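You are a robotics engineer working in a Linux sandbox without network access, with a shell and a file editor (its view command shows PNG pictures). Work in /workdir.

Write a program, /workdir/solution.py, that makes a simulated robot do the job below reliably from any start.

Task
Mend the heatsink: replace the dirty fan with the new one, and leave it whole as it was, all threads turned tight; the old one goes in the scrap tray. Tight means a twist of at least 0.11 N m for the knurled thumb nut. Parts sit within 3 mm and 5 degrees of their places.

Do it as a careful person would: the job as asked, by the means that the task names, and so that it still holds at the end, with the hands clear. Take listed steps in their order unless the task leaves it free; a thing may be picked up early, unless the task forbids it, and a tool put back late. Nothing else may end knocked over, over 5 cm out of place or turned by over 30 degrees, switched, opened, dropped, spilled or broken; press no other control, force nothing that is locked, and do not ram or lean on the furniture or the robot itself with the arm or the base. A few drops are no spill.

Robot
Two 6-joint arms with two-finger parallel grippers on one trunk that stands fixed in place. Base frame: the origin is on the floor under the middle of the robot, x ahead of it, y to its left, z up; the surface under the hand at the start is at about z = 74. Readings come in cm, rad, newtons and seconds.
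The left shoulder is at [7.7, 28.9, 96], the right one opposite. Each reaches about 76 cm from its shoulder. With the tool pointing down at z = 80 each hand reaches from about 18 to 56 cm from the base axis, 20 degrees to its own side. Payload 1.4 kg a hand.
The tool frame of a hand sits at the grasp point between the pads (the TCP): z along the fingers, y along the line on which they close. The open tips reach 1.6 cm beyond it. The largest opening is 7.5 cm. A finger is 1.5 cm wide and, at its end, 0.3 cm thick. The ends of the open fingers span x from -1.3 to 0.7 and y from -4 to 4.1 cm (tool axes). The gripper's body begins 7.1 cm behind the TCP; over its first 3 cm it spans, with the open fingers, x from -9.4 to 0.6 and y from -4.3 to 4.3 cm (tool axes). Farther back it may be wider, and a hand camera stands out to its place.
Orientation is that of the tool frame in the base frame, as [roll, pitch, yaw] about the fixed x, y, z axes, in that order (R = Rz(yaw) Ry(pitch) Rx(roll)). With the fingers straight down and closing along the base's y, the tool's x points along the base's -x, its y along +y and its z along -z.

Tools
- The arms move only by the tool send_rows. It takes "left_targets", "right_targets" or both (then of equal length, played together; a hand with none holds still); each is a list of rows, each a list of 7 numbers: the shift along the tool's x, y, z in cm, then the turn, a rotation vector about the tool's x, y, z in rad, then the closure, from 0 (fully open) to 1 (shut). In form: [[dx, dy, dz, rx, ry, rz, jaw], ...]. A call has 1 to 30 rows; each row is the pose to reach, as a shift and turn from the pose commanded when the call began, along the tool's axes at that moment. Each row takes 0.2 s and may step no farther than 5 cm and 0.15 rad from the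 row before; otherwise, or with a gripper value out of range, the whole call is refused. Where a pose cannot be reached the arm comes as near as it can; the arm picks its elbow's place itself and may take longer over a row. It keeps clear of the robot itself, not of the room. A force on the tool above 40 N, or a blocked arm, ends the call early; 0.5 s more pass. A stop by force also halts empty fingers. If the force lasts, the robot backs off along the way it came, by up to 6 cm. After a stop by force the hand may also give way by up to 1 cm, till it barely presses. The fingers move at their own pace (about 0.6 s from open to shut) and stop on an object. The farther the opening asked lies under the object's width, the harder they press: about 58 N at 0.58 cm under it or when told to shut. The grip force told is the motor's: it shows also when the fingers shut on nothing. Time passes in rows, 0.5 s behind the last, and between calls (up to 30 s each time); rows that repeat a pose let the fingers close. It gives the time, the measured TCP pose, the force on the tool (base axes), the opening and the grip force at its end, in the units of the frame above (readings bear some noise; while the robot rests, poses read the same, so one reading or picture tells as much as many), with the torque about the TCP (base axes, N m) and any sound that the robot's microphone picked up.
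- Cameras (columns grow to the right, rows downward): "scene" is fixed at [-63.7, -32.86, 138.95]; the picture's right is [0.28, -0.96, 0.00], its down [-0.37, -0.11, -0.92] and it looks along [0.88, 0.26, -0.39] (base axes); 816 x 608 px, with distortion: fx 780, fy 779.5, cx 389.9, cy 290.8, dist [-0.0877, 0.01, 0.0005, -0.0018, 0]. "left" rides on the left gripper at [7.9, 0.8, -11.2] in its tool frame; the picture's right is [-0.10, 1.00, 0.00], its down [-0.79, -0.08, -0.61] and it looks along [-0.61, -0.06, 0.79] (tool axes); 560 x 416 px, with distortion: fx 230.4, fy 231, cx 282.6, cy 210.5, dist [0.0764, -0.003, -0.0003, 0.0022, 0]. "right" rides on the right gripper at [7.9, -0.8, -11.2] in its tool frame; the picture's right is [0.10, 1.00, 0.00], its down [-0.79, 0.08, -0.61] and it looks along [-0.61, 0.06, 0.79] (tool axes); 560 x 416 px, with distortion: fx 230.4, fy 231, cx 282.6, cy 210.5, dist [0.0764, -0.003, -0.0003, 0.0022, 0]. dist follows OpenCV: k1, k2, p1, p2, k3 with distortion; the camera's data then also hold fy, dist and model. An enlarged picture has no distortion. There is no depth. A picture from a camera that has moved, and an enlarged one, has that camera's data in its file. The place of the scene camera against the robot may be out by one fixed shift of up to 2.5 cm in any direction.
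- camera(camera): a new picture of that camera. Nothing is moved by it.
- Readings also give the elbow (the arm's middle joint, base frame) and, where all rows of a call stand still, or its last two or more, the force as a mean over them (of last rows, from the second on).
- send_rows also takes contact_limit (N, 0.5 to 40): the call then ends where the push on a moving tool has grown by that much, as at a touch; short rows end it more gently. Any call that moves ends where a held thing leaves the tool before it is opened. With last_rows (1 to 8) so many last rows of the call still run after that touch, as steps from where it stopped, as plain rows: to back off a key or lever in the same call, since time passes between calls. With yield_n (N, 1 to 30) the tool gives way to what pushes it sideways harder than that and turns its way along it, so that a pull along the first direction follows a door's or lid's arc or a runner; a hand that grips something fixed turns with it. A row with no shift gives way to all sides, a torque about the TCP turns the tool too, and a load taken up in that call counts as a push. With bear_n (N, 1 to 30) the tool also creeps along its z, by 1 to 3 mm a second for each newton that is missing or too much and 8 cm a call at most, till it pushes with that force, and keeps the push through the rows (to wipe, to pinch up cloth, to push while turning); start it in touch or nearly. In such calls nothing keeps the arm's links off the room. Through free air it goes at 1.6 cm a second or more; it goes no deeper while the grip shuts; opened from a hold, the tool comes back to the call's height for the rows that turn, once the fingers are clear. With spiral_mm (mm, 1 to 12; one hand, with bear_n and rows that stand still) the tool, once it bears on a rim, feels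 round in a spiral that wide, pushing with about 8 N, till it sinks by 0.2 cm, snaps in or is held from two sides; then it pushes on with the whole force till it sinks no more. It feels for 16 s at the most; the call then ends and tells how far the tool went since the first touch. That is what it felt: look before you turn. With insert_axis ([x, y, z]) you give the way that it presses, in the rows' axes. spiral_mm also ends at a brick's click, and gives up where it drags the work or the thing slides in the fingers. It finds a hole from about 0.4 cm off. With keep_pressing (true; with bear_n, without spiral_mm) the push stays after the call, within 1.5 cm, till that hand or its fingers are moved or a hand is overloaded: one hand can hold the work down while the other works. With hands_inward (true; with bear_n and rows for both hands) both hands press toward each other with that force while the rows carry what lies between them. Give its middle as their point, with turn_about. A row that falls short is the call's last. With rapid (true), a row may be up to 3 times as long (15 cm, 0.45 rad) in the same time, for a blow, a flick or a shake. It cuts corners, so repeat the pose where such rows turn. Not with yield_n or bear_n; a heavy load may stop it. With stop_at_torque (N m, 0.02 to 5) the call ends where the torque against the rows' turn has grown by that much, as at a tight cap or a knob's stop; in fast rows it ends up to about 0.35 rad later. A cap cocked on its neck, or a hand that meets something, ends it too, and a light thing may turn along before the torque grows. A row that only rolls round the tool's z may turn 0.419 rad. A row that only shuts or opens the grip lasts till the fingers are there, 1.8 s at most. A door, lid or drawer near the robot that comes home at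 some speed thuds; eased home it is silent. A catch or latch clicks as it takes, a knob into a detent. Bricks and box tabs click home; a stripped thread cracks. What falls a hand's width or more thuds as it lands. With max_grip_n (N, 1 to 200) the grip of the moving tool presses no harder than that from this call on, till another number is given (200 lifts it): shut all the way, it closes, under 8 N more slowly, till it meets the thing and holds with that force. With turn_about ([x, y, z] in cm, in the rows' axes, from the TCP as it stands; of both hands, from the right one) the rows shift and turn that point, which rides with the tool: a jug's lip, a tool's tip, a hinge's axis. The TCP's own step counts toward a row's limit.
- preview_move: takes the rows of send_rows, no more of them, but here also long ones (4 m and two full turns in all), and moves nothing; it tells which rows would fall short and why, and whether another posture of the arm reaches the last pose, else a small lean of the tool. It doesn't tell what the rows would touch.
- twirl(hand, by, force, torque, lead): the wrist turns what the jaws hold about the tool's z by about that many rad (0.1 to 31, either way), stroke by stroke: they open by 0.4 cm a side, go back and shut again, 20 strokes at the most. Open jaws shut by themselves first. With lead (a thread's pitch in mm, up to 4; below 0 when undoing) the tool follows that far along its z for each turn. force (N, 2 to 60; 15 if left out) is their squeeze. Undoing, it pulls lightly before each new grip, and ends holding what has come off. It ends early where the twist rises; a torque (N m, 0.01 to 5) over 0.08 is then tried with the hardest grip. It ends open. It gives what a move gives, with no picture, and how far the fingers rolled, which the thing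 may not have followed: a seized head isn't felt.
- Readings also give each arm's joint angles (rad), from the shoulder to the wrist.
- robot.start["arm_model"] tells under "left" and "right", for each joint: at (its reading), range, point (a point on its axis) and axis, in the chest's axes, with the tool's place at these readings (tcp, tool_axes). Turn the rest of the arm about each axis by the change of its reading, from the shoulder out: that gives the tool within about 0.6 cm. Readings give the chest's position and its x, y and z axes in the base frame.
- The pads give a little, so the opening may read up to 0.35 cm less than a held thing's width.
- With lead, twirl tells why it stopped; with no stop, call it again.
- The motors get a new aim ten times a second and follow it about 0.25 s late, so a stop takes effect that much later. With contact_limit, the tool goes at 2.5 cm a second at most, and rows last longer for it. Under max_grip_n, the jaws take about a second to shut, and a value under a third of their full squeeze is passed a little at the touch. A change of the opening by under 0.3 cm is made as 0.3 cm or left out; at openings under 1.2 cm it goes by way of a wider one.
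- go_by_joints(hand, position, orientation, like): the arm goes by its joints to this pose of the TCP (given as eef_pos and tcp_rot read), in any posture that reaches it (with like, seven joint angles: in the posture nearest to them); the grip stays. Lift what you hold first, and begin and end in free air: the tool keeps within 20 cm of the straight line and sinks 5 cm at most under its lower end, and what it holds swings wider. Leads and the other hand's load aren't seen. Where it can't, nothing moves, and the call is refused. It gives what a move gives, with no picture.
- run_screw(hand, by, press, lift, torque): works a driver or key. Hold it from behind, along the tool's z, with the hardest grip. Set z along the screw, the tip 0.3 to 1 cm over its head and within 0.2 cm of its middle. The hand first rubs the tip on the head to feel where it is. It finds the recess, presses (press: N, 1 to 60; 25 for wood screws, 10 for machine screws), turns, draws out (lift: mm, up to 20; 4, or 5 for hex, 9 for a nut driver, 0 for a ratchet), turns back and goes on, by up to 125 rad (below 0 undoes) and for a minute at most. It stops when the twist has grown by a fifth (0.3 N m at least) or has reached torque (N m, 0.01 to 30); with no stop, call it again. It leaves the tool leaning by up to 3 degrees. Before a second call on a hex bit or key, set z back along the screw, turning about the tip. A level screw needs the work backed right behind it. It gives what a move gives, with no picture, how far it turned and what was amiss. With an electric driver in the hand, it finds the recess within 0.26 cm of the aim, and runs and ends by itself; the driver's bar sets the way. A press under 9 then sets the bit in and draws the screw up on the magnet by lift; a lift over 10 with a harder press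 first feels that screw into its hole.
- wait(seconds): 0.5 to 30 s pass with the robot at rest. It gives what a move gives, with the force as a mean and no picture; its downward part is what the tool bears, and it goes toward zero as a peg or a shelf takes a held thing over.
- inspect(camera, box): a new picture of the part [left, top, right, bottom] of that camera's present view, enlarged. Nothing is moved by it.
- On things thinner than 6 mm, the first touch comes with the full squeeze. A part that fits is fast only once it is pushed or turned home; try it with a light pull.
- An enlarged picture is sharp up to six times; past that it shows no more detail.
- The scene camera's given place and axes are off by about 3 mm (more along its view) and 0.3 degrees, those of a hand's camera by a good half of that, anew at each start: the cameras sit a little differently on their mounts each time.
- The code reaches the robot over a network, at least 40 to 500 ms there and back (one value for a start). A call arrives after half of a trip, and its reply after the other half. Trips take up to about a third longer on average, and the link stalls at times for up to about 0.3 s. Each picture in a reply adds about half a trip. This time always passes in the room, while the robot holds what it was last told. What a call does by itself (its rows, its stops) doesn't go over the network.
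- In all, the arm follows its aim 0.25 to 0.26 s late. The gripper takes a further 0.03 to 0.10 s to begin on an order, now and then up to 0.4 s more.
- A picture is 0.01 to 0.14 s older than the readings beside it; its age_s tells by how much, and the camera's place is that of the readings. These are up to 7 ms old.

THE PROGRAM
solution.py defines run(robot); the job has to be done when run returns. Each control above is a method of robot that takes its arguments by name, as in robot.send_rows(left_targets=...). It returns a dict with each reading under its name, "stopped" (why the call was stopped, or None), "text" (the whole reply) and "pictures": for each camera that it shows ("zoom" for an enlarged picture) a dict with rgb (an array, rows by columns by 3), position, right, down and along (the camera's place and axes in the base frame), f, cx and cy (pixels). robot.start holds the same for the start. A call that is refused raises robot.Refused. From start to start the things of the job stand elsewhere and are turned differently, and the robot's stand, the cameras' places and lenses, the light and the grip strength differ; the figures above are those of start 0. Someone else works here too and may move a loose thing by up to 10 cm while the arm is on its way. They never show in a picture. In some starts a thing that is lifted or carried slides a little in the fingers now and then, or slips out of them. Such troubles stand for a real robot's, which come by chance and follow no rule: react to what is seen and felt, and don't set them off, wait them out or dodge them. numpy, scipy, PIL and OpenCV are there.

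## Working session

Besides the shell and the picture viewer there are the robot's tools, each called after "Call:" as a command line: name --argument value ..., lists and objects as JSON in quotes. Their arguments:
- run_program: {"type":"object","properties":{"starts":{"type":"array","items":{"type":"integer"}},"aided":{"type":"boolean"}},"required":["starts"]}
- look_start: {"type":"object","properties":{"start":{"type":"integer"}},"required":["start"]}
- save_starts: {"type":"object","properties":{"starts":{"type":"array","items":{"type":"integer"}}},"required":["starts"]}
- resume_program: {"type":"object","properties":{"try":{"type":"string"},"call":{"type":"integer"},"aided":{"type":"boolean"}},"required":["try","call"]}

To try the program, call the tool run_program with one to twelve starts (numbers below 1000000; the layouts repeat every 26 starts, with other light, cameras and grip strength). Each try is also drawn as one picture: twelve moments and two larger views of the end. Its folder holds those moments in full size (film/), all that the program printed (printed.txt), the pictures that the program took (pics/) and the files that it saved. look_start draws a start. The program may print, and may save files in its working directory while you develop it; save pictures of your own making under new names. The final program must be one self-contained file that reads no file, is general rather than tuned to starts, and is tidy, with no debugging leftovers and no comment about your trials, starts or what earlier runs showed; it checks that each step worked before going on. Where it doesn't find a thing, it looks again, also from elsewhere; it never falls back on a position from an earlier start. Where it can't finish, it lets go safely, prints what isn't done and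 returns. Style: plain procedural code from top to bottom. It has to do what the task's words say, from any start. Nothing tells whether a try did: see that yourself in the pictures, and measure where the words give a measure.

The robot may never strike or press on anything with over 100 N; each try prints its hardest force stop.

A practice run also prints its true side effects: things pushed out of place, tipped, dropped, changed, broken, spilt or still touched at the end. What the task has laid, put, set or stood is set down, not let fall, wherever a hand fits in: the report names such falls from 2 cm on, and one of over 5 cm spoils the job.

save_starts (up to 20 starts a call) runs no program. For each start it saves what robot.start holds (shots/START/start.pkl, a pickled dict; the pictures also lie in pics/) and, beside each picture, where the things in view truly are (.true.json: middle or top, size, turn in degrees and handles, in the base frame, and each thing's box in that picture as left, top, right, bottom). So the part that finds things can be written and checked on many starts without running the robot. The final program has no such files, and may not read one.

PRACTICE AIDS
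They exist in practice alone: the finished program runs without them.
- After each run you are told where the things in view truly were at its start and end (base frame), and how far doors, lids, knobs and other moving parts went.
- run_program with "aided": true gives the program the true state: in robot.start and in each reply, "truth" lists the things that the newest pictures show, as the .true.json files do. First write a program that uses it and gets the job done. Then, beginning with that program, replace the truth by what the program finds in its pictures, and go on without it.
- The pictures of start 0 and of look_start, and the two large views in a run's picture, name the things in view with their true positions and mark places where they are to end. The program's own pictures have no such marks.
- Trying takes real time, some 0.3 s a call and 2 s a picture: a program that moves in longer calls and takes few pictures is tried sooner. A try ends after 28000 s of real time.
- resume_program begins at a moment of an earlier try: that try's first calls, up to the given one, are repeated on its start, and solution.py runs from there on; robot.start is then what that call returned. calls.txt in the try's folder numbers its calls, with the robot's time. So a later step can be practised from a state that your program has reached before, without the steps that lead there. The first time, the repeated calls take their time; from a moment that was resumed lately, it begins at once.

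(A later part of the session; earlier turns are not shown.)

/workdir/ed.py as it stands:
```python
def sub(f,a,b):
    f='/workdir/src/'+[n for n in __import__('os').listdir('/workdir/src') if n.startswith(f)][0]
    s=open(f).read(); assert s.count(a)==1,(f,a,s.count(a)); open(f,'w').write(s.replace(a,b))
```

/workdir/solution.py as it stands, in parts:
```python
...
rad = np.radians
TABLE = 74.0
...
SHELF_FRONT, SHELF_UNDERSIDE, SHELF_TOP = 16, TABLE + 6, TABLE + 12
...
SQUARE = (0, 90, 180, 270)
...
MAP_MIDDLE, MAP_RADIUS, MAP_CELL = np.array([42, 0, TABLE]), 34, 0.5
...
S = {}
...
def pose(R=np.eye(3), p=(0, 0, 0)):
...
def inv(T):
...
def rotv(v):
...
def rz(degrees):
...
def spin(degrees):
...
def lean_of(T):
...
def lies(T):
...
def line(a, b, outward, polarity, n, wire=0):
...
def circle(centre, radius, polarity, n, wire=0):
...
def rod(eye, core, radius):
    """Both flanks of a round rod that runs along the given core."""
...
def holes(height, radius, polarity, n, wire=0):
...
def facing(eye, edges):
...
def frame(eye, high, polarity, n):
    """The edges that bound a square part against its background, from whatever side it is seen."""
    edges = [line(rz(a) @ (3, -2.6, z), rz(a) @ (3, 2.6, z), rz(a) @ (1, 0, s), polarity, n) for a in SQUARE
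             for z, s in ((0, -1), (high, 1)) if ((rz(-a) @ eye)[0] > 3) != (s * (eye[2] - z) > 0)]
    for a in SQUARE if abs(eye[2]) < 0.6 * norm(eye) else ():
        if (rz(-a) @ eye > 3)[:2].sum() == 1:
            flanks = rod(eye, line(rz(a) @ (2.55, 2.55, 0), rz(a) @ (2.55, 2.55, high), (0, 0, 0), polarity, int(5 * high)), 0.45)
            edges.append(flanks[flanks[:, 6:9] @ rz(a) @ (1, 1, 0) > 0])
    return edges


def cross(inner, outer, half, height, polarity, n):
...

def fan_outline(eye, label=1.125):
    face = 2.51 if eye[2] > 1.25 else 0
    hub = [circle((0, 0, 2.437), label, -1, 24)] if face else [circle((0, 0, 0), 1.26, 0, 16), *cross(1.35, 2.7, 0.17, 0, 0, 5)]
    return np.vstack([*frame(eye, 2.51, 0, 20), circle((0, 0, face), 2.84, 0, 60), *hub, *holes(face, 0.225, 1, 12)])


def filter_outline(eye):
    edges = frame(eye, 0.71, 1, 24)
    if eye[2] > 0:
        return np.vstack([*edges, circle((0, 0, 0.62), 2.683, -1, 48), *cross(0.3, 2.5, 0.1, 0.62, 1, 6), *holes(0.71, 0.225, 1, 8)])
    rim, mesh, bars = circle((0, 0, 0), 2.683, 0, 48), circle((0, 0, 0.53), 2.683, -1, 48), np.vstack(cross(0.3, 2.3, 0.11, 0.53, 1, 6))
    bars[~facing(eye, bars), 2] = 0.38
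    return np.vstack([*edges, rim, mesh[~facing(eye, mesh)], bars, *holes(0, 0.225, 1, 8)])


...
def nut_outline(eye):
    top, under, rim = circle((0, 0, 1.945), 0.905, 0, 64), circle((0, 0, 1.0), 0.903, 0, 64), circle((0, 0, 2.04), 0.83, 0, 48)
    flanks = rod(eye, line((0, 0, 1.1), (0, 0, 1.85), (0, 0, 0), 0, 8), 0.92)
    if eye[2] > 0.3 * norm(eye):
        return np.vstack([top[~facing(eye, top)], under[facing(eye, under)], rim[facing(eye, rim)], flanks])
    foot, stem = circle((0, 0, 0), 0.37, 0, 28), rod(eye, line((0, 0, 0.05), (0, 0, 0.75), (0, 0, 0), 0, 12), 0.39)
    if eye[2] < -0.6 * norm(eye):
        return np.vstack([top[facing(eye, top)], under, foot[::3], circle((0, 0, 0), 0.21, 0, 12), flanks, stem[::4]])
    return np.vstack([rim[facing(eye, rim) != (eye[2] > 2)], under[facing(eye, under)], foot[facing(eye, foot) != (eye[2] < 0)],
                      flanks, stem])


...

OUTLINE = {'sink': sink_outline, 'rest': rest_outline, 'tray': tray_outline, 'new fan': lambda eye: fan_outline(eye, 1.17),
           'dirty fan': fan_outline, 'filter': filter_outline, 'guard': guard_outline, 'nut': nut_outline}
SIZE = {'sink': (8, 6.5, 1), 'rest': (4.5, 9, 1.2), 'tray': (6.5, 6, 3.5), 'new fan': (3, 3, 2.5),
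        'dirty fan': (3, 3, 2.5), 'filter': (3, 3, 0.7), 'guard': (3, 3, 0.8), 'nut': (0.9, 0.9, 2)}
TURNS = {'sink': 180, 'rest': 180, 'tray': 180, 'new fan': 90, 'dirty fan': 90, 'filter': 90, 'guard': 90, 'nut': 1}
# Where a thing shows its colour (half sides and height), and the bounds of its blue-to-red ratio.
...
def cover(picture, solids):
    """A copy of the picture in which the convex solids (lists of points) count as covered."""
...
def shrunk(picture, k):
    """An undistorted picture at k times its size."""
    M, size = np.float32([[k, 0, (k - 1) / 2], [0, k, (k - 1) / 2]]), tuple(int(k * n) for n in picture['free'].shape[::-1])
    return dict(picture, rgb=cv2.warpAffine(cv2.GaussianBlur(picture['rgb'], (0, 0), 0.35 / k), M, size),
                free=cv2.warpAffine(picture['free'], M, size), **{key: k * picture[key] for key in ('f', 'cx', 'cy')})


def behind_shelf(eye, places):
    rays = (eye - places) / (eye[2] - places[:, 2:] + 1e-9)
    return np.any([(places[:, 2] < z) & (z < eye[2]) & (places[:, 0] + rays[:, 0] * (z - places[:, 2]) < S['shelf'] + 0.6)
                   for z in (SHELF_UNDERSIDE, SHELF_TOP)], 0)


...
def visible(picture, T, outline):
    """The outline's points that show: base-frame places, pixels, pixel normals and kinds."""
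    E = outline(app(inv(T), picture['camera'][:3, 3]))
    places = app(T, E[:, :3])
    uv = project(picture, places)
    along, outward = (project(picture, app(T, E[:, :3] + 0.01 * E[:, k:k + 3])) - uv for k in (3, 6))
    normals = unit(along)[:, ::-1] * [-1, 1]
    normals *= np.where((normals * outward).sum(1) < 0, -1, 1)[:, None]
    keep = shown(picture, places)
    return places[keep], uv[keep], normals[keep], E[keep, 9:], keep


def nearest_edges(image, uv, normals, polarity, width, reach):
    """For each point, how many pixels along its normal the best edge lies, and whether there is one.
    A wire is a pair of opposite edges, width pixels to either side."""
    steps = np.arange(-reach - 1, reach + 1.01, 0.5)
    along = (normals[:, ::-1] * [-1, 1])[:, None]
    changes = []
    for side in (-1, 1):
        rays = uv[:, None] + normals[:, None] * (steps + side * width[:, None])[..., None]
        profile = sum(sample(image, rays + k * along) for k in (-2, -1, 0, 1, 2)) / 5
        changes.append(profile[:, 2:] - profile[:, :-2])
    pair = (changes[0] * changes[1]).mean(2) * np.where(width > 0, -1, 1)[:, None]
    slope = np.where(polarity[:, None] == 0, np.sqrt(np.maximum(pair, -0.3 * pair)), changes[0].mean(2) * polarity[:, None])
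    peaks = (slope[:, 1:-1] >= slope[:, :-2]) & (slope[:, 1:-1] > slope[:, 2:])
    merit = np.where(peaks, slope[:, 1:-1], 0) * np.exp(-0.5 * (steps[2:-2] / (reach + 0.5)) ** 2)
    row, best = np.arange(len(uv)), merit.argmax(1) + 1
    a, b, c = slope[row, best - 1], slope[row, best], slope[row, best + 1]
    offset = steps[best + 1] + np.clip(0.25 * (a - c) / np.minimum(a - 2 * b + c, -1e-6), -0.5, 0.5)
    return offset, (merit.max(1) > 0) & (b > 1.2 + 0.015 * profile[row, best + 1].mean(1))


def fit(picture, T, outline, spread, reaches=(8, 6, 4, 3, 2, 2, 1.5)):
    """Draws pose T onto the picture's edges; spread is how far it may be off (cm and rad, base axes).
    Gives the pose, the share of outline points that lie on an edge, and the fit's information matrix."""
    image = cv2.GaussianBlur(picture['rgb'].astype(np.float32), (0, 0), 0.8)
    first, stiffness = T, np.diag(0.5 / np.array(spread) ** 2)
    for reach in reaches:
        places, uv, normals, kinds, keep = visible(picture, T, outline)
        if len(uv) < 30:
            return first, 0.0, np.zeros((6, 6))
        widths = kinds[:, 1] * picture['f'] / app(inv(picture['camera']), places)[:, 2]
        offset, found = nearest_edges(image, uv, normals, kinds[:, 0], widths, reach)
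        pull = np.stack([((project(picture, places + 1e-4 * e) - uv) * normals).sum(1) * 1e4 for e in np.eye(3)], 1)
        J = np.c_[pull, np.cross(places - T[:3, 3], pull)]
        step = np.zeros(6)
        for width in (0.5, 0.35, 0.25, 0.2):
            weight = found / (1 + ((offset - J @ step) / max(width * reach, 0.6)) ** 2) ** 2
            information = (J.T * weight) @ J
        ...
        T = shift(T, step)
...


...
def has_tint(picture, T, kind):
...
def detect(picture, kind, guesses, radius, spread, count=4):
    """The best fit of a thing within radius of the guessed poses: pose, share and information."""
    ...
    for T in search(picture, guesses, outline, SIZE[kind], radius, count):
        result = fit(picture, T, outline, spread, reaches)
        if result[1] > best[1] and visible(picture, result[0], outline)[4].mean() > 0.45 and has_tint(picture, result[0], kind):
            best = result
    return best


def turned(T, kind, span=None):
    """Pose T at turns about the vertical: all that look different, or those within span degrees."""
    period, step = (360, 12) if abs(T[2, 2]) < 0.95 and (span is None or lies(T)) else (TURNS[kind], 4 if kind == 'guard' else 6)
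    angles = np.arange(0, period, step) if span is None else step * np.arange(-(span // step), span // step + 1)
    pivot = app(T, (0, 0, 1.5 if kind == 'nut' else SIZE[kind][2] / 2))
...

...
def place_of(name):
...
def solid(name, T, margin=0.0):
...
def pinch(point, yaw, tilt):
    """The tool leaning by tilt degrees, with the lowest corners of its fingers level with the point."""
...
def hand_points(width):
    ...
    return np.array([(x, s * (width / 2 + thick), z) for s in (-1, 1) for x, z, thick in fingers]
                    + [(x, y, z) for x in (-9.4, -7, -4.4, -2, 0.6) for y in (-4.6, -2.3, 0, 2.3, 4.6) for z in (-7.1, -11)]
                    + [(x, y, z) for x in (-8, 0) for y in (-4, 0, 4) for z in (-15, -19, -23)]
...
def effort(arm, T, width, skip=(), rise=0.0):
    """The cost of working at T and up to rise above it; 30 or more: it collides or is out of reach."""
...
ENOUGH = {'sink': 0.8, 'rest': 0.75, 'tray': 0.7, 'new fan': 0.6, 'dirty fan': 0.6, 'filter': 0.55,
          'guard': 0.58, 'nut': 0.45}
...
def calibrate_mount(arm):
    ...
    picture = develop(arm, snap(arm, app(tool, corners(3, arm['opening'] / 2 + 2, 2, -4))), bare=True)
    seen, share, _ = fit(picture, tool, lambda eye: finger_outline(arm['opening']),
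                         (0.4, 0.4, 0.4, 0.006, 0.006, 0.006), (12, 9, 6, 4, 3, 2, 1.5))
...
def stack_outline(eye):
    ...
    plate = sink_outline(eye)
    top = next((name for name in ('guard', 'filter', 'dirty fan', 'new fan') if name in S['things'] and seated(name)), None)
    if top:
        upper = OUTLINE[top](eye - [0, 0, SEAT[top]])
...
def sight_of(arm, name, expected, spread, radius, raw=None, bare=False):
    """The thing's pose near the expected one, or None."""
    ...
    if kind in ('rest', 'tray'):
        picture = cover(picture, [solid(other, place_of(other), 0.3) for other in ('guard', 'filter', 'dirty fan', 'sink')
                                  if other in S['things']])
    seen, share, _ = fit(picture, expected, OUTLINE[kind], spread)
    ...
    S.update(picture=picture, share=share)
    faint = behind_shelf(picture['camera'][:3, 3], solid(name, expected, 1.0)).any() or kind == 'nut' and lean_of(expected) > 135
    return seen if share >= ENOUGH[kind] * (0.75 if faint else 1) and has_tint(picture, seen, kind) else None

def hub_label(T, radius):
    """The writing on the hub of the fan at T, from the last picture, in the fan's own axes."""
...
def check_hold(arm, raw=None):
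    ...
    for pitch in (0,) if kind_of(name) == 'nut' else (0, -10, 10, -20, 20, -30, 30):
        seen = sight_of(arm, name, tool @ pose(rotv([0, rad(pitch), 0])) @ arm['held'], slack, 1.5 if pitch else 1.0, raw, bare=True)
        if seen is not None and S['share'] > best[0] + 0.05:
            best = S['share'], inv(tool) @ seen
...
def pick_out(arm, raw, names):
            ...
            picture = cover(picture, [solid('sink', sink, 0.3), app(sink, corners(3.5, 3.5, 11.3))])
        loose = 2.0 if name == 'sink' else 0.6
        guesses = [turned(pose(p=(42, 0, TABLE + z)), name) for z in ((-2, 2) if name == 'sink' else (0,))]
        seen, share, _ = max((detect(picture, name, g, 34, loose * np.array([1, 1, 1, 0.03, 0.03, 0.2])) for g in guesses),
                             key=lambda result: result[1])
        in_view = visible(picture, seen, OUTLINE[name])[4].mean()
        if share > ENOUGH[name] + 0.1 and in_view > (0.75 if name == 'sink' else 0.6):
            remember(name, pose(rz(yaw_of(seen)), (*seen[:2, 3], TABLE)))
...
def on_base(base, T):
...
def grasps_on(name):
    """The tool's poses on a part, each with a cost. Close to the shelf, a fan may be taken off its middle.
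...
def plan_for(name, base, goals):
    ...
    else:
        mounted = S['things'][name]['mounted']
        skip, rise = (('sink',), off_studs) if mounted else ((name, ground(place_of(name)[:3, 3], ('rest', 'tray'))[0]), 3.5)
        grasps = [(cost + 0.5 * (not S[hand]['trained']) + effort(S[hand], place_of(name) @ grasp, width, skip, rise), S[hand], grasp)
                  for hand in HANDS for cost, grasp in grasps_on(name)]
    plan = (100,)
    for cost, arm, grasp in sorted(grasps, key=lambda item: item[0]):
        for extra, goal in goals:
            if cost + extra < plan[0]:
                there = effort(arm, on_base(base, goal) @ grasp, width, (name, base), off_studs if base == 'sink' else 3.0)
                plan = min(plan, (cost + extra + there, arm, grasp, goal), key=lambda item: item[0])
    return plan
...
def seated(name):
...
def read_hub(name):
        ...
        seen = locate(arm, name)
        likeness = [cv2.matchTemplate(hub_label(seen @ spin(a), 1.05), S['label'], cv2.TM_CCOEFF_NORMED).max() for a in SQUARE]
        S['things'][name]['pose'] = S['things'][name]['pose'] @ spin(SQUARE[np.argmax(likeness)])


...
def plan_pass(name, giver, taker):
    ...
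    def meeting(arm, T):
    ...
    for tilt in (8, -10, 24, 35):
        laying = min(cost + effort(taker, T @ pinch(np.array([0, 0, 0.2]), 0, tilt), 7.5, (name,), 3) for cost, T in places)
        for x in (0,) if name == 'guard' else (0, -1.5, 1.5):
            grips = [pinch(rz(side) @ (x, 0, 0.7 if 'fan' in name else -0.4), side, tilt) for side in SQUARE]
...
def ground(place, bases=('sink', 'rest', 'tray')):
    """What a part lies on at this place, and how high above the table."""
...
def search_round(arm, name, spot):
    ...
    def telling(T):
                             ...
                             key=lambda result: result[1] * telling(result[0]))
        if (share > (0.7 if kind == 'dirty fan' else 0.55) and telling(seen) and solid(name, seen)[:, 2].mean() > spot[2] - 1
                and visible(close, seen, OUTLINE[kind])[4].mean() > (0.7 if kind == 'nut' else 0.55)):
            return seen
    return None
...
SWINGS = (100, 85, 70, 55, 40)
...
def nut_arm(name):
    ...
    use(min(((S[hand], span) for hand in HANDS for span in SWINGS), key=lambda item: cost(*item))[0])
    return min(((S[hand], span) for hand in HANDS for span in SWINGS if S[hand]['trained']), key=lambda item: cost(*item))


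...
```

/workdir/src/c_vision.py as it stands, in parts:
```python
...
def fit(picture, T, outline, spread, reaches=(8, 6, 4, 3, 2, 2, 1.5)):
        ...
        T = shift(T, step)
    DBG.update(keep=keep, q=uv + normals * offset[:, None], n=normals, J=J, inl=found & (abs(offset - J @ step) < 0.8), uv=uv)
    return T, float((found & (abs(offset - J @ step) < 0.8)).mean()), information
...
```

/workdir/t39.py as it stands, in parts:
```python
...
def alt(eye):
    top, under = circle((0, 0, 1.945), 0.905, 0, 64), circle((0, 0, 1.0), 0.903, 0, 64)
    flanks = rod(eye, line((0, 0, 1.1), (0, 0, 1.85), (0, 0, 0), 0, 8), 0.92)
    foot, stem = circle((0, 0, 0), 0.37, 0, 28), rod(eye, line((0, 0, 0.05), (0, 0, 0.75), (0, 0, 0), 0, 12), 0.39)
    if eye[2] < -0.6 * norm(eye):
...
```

```bash
cd /workdir; python3 - <<'E'
from ed import sub
sub('b','''            flanks = rod(eye, line(rz(a) @ (2.55, 2.55, 0), rz(a) @ (2.55, 2.55, high), (0, 0, 0), polarity, int(5 * high)), 0.45)
''','''            post = rz(a) @ (2.55, 2.55, 0)
            flanks = rod(eye, line(post, post + (0, 0, high), (0, 0, 0), polarity, int(5 * high)), 0.45)
''')
sub('b','''    hub = [circle((0, 0, 2.437), label, -1, 24)] if face else [circle((0, 0, 0), 1.26, 0, 16), *cross(1.35, 2.7, 0.17, 0, 0, 5)]
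''','''    hub = ([circle((0, 0, 2.437), label, -1, 24)] if face
           else [circle((0, 0, 0), 1.26, 0, 16), *cross(1.35, 2.7, 0.17, 0, 0, 5)])
''')
sub('b','''*cross(0.3, 2.5, 0.1, 0.62, 1, 6), *holes(0.71''','''*cross(0.3, 2.5, 0.1, 0.62, 1, 6),
                          *holes(0.71''')
sub('b','''    rim, mesh, bars = circle((0, 0, 0), 2.683, 0, 48), circle((0, 0, 0.53), 2.683, -1, 48), np.vstack(cross(0.3, 2.3, 0.11, 0.53, 1, 6))
''','''    rim, mesh = circle((0, 0, 0), 2.683, 0, 48), circle((0, 0, 0.53), 2.683, -1, 48)
    bars = np.vstack(cross(0.3, 2.3, 0.11, 0.53, 1, 6))
''')
sub('b','''    top, under, rim = circle((0, 0, 1.945), 0.905, 0, 64), circle((0, 0, 1.0), 0.903, 0, 64), circle((0, 0, 2.04), 0.83, 0, 48)
''','''    top, under = circle((0, 0, 1.945), 0.905, 0, 64), circle((0, 0, 1.0), 0.903, 0, 64)
    rim = circle((0, 0, 2.04), 0.83, 0, 48)
''')
sub('b','''under[facing(eye, under)], foot[facing(eye, foot) != (eye[2] < 0)],
                      flanks, stem])''','''under[facing(eye, under)],
                      foot[facing(eye, foot) != (eye[2] < 0)], flanks, stem])''')
sub('b','''def fan_outline(eye, label=1.125):''','''def fan_outline(eye, label):''')
sub('b','''OUTLINE = {'sink': sink_outline, 'rest': rest_outline, 'tray': tray_outline, 'new fan': lambda eye: fan_outline(eye, 1.17),
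           'dirty fan': fan_outline, 'filter': filter_outline, 'guard': guard_outline, 'nut': nut_outline}
SIZE''','''OUTLINE = {'sink': sink_outline, 'rest': rest_outline, 'tray': tray_outline,
           'new fan': lambda eye: fan_outline(eye, 1.17), 'dirty fan': lambda eye: fan_outline(eye, 1.125),
           'filter': filter_outline, 'guard': guard_outline, 'nut': nut_outline}
# Half sides and height.
SIZE''')
sub('b','''TURNS = {''','''# The turn, in degrees, after which a thing looks the same again.
TURNS = {''')
sub('c','''    M, size = np.float32([[k, 0, (k - 1) / 2], [0, k, (k - 1) / 2]]), tuple(int(k * n) for n in picture['free'].shape[::-1])
''','''    M = np.float32([[k, 0, (k - 1) / 2], [0, k, (k - 1) / 2]])
    size = tuple(int(k * n) for n in picture['free'].shape[::-1])
''')
sub('c','''    return np.any([(places[:, 2] < z) & (z < eye[2]) & (places[:, 0] + rays[:, 0] * (z - places[:, 2]) < S['shelf'] + 0.6)
                   for z in (SHELF_UNDERSIDE, SHELF_TOP)], 0)''','''    x, _, z = places.T
    return np.any([(z < level) & (level < eye[2]) & (x + rays[:, 0] * (level - z) < S['shelf'] + 0.6)
                   for level in (SHELF_UNDERSIDE, SHELF_TOP)], 0)''')
sub('c','''np.sqrt(np.maximum(pair, -0.3 * pair)), changes[0]''','''np.sqrt(np.maximum(pair, -0.3 * pair)),
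                     changes[0]''')
sub('c','''        result = fit(picture, T, outline, spread, reaches)
        if result[1] > best[1] and visible(picture, result[0], outline)[4].mean() > 0.45 and has_tint(picture, result[0], kind):
            best = result''','''        seen, share, information = fit(picture, T, outline, spread, reaches)
        if share > best[1] and part_in_view(picture, seen, kind) > 0.45 and has_tint(picture, seen, kind):
            best = seen, share, information''')
sub('c','''def nearest_edges(''','''def part_in_view(picture, T, kind):
    return visible(picture, T, OUTLINE[kind])[4].mean()


def nearest_edges(''')
sub('c','''"""The outline's points that show: base-frame places, pixels, pixel normals and kinds."""''','''"""The outline's points that show: base-frame places, pixels, pixel normals, kinds, and which they are."""''')
sub('c','''        places, uv, normals, kinds, keep = visible(picture, T, outline)''','''        places, uv, normals, kinds, _ = visible(picture, T, outline)''')
sub('c','''DBG.update(keep=keep, q=''','''DBG.update(q=''')
sub('c','''    period, step = (360, 12) if abs(T[2, 2]) < 0.95 and (span is None or lies(T)) else (TURNS[kind], 4 if kind == 'guard' else 6)
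''','''    leans = abs(T[2, 2]) < 0.95 and (span is None or lies(T))
    period, step = (360, 12) if leans else (TURNS[kind], 4 if kind == 'guard' else 6)
''')
sub('d','''for y in (-4.6, -2.3, 0, 2.3, 4.6) for z in (-7.1, -11)]''','''for y in np.linspace(-4.6, 4.6, 5)
                       for z in (-7.1, -11)]''')
sub('e','''    top = next((name for name in ('guard', 'filter', 'dirty fan', 'new fan') if name in S['things'] and seated(name)), None)
''','''    layers = ('guard', 'filter', 'dirty fan', 'new fan')
    top = next((name for name in layers if name in S['things'] and seated(name)), None)
''')
sub('e','''        picture = cover(picture, [solid(other, place_of(other), 0.3) for other in ('guard', 'filter', 'dirty fan', 'sink')
                                  if other in S['things']])''','''        picture = cover(picture, [solid(other, place_of(other), 0.3)
                                  for other in ('guard', 'filter', 'dirty fan', 'sink') if other in S['things']])''')
sub('e','''    faint = behind_shelf(picture['camera'][:3, 3], solid(name, expected, 1.0)).any() or kind == 'nut' and lean_of(expected) > 135
''','''    faint = (behind_shelf(picture['camera'][:3, 3], solid(name, expected, 1.0)).any()
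             or kind == 'nut' and lean_of(expected) > 135)
''')
sub('e','''        seen = sight_of(arm, name, tool @ pose(rotv([0, rad(pitch), 0])) @ arm['held'], slack, 1.5 if pitch else 1.0, raw, bare=True)
''','''        expected = tool @ pose(rotv([0, rad(pitch), 0])) @ arm['held']
        seen = sight_of(arm, name, expected, slack, 1.5 if pitch else 1.0, raw, bare=True)
''')
sub('e','''        loose = 2.0 if name == 'sink' else 0.6
''','''        spread = (2.0 if name == 'sink' else 0.6) * np.array([1, 1, 1, 0.03, 0.03, 0.2])
''')
sub('e','''        seen, share, _ = max((detect(picture, name, g, 34, loose * np.array([1, 1, 1, 0.03, 0.03, 0.2])) for g in guesses),
                             key=lambda result: result[1])
        in_view = visible(picture, seen, OUTLINE[name])[4].mean()
        if share > ENOUGH[name] + 0.1 and in_view > (0.75 if name == 'sink' else 0.6):''','''        seen, share, _ = max((detect(picture, name, group, MAP_RADIUS, spread) for group in guesses),
                             key=lambda result: result[1])
        if share > ENOUGH[name] + 0.1 and part_in_view(picture, seen, name) > (0.75 if name == 'sink' else 0.6):''')
sub('e',"turned(pose(p=(42, 0, TABLE + z)), name)","turned(pose(p=MAP_MIDDLE + (0, 0, z)), name)")
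sub('e',"lambda eye: finger_outline","lambda _: finger_outline")
sub('f','''        mounted = S['things'][name]['mounted']
        skip, rise = (('sink',), off_studs) if mounted else ((name, ground(place_of(name)[:3, 3], ('rest', 'tray'))[0]), 3.5)
        grasps = [(cost + 0.5 * (not S[hand]['trained']) + effort(S[hand], place_of(name) @ grasp, width, skip, rise), S[hand], grasp)
                  for hand in HANDS for cost, grasp in grasps_on(name)]''','''        part, mounted = place_of(name), S['things'][name]['mounted']
        skip, rise = (('sink',), off_studs) if mounted else ((name, ground(part[:3, 3], ('rest', 'tray'))[0]), 3.5)
        grasps = [(cost + 0.5 * (not S[hand]['trained']) + effort(S[hand], part @ grasp, width, skip, rise),
                   S[hand], grasp) for hand in HANDS for cost, grasp in grasps_on(name)]''')
sub('f','''                there = effort(arm, on_base(base, goal) @ grasp, width, (name, base), off_studs if base == 'sink' else 3.0)
''','''                rise = off_studs if base == 'sink' else 3.0
                there = effort(arm, on_base(base, goal) @ grasp, width, (name, base), rise)
''')
sub('f','''        likeness = [cv2.matchTemplate(hub_label(seen @ spin(a), 1.05), S['label'], cv2.TM_CCOEFF_NORMED).max() for a in SQUARE]
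''','''        likeness = [cv2.matchTemplate(hub_label(seen @ spin(a), 1.05), S['label'], cv2.TM_CCOEFF_NORMED).max()
                    for a in SQUARE]
''')
sub('f','''        laying = min(cost + effort(taker, T @ pinch(np.array([0, 0, 0.2]), 0, tilt), 7.5, (name,), 3) for cost, T in places)
''','''        low = pinch(np.array([0, 0, 0.2]), 0, tilt)
        laying = min(cost + effort(taker, T @ low, 7.5, (name,), 3) for cost, T in places)
''')
sub('f','''    plan = (100,)
    for giving, part in sorted(((meeting(giver, part @ inv(giver['held'])), part) for part in parts), key=lambda item: item[0]):''','''    offers, plan = [(meeting(giver, part @ inv(giver['held'])), part) for part in parts], (100,)
    for giving, part in sorted(offers, key=lambda item: item[0]):''')
sub('f','''        if (share > (0.7 if kind == 'dirty fan' else 0.55) and telling(seen) and solid(name, seen)[:, 2].mean() > spot[2] - 1
                and visible(close, seen, OUTLINE[kind])[4].mean() > (0.7 if kind == 'nut' else 0.55)):''','''        if (share > (0.7 if kind == 'dirty fan' else 0.55) and telling(seen)
                and solid(name, seen)[:, 2].mean() > spot[2] - 1
                and part_in_view(close, seen, kind) > (0.7 if kind == 'nut' else 0.55)):''')
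sub('g','''    return min(((S[hand], span) for hand in HANDS for span in SWINGS if S[hand]['trained']), key=lambda item: cost(*item))''',
'''    return min(((S[hand], span) for hand in HANDS for span in SWINGS if S[hand]['trained']),
               key=lambda item: cost(*item))''')
E
python3 final.py; awk 'length>120{print FNR": "$0}' solution.py; grep -n "open(\|import\|print(" solution.py; sed -n '/^def attempt/,/^def note_stack/p;/^def run(/,$p' solution.py; cp solution.py old/final1.py
```

```text
1823 lines; 0 over 120
10:import cv2
11:import numpy as np
12:from scipy.spatial.transform import Rotation
1781:            print('Trying again:', trouble)
1799:        print('The %s hand could not withdraw: %s.' % (arm['name'], trouble))
1820:        print('Giving up: %s. Not done: %s.' % (trouble, ', '.join(step[0] for step in steps)))
def attempt(step, *arguments):
    S['left']['barred'], S['right']['barred'] = [], []
    for tries in range(10):
        S['tries'] = tries
        try:
            if tries:
                recover()
            return step(*arguments)
        except RuntimeError as trouble:
            if tries == 9 or 'nowhere' in str(trouble) and tries > 1:
                raise
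            print('Trying again:', trouble)


def note_stack():
def run(robot):
    setup(robot)
    steps = [('find the things', note_stack),
             ('take off the first nut', take_off_nut, 'first nut'),
             ('take off the second nut', take_off_nut, 'second nut'),
             ('lay the guard aside', set_aside, 'guard', (0, 4, 1.0)),
             ('lay the filter aside', set_aside, 'filter', (0, -4, 1.2)),
             ('scrap the dirty fan', scrap, 'dirty fan'),
             ('mount the new fan', mount, 'new fan'),
             ('mount the filter', mount, 'filter'),
             ('mount the guard', mount, 'guard'),
             ('tighten the first nut', put_on_nut, 'first nut'),
             ('tighten the second nut', put_on_nut, 'second nut')]
    try:
        while steps:
            attempt(*steps[0][1:])
            steps.pop(0)
    except (RuntimeError, robot.Refused) as trouble:
        print('Giving up: %s. Not done: %s.' % (trouble, ', '.join(step[0] for step in steps)))
    for hand in HANDS:
        withdraw(S[hand])
```

```bash
cd /workdir && python3 final.py && wc -l solution.py && diff solution.py old/final1.py && echo same && python3 -c "import ast;ast.parse(open('solution.py').read())" && ls
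```

```text
1823 lines; 0 over 120
1822 solution.py
same
G.pkl
ba1.pkl
calls.py
det1.py
drop.txt
e1.py
e2.py
e3.py
e4.py
e5.py
e6.py
ed.py
fallen.pkl
final.py
fl.py
fl2.py
fl3.py
fl4.py
fl5.py
fl6.py
geo0.py
geo1.py
geo2.py
geo3.py
geo4.py
geo5.py
lib.py
m1.png
m2.png
mk.sh
mont.py
notes.py
o0.txt
o1.txt
old
oor.py
p1.py
p2.py
ph.py
pics
plans.py
probeD.pkl
probe_run.txt
pv.py
rs.py
runs
shots
solution.py
src
start0
stop.txt
sv.py
t1.py
t10.py
t11.py
t12.py
t13.py
t14.py
t15.py
t16.py
t17.py
t18.py
t19.py
t2.py
t20.py
t21.py
t22.py
t23.py
t24.py
t25.py
t26.py
t27.py
t28.py
t29.py
t3.py
t30.py
t31.py
t32.py
t33.py
t34.py
t35.py
t36.py
t37.py
t38.py
t39.py
t4.py
t40.py
t5.py
t6.py
t7.py
t8.py
t9.py
v2.pkl
vis.py
```

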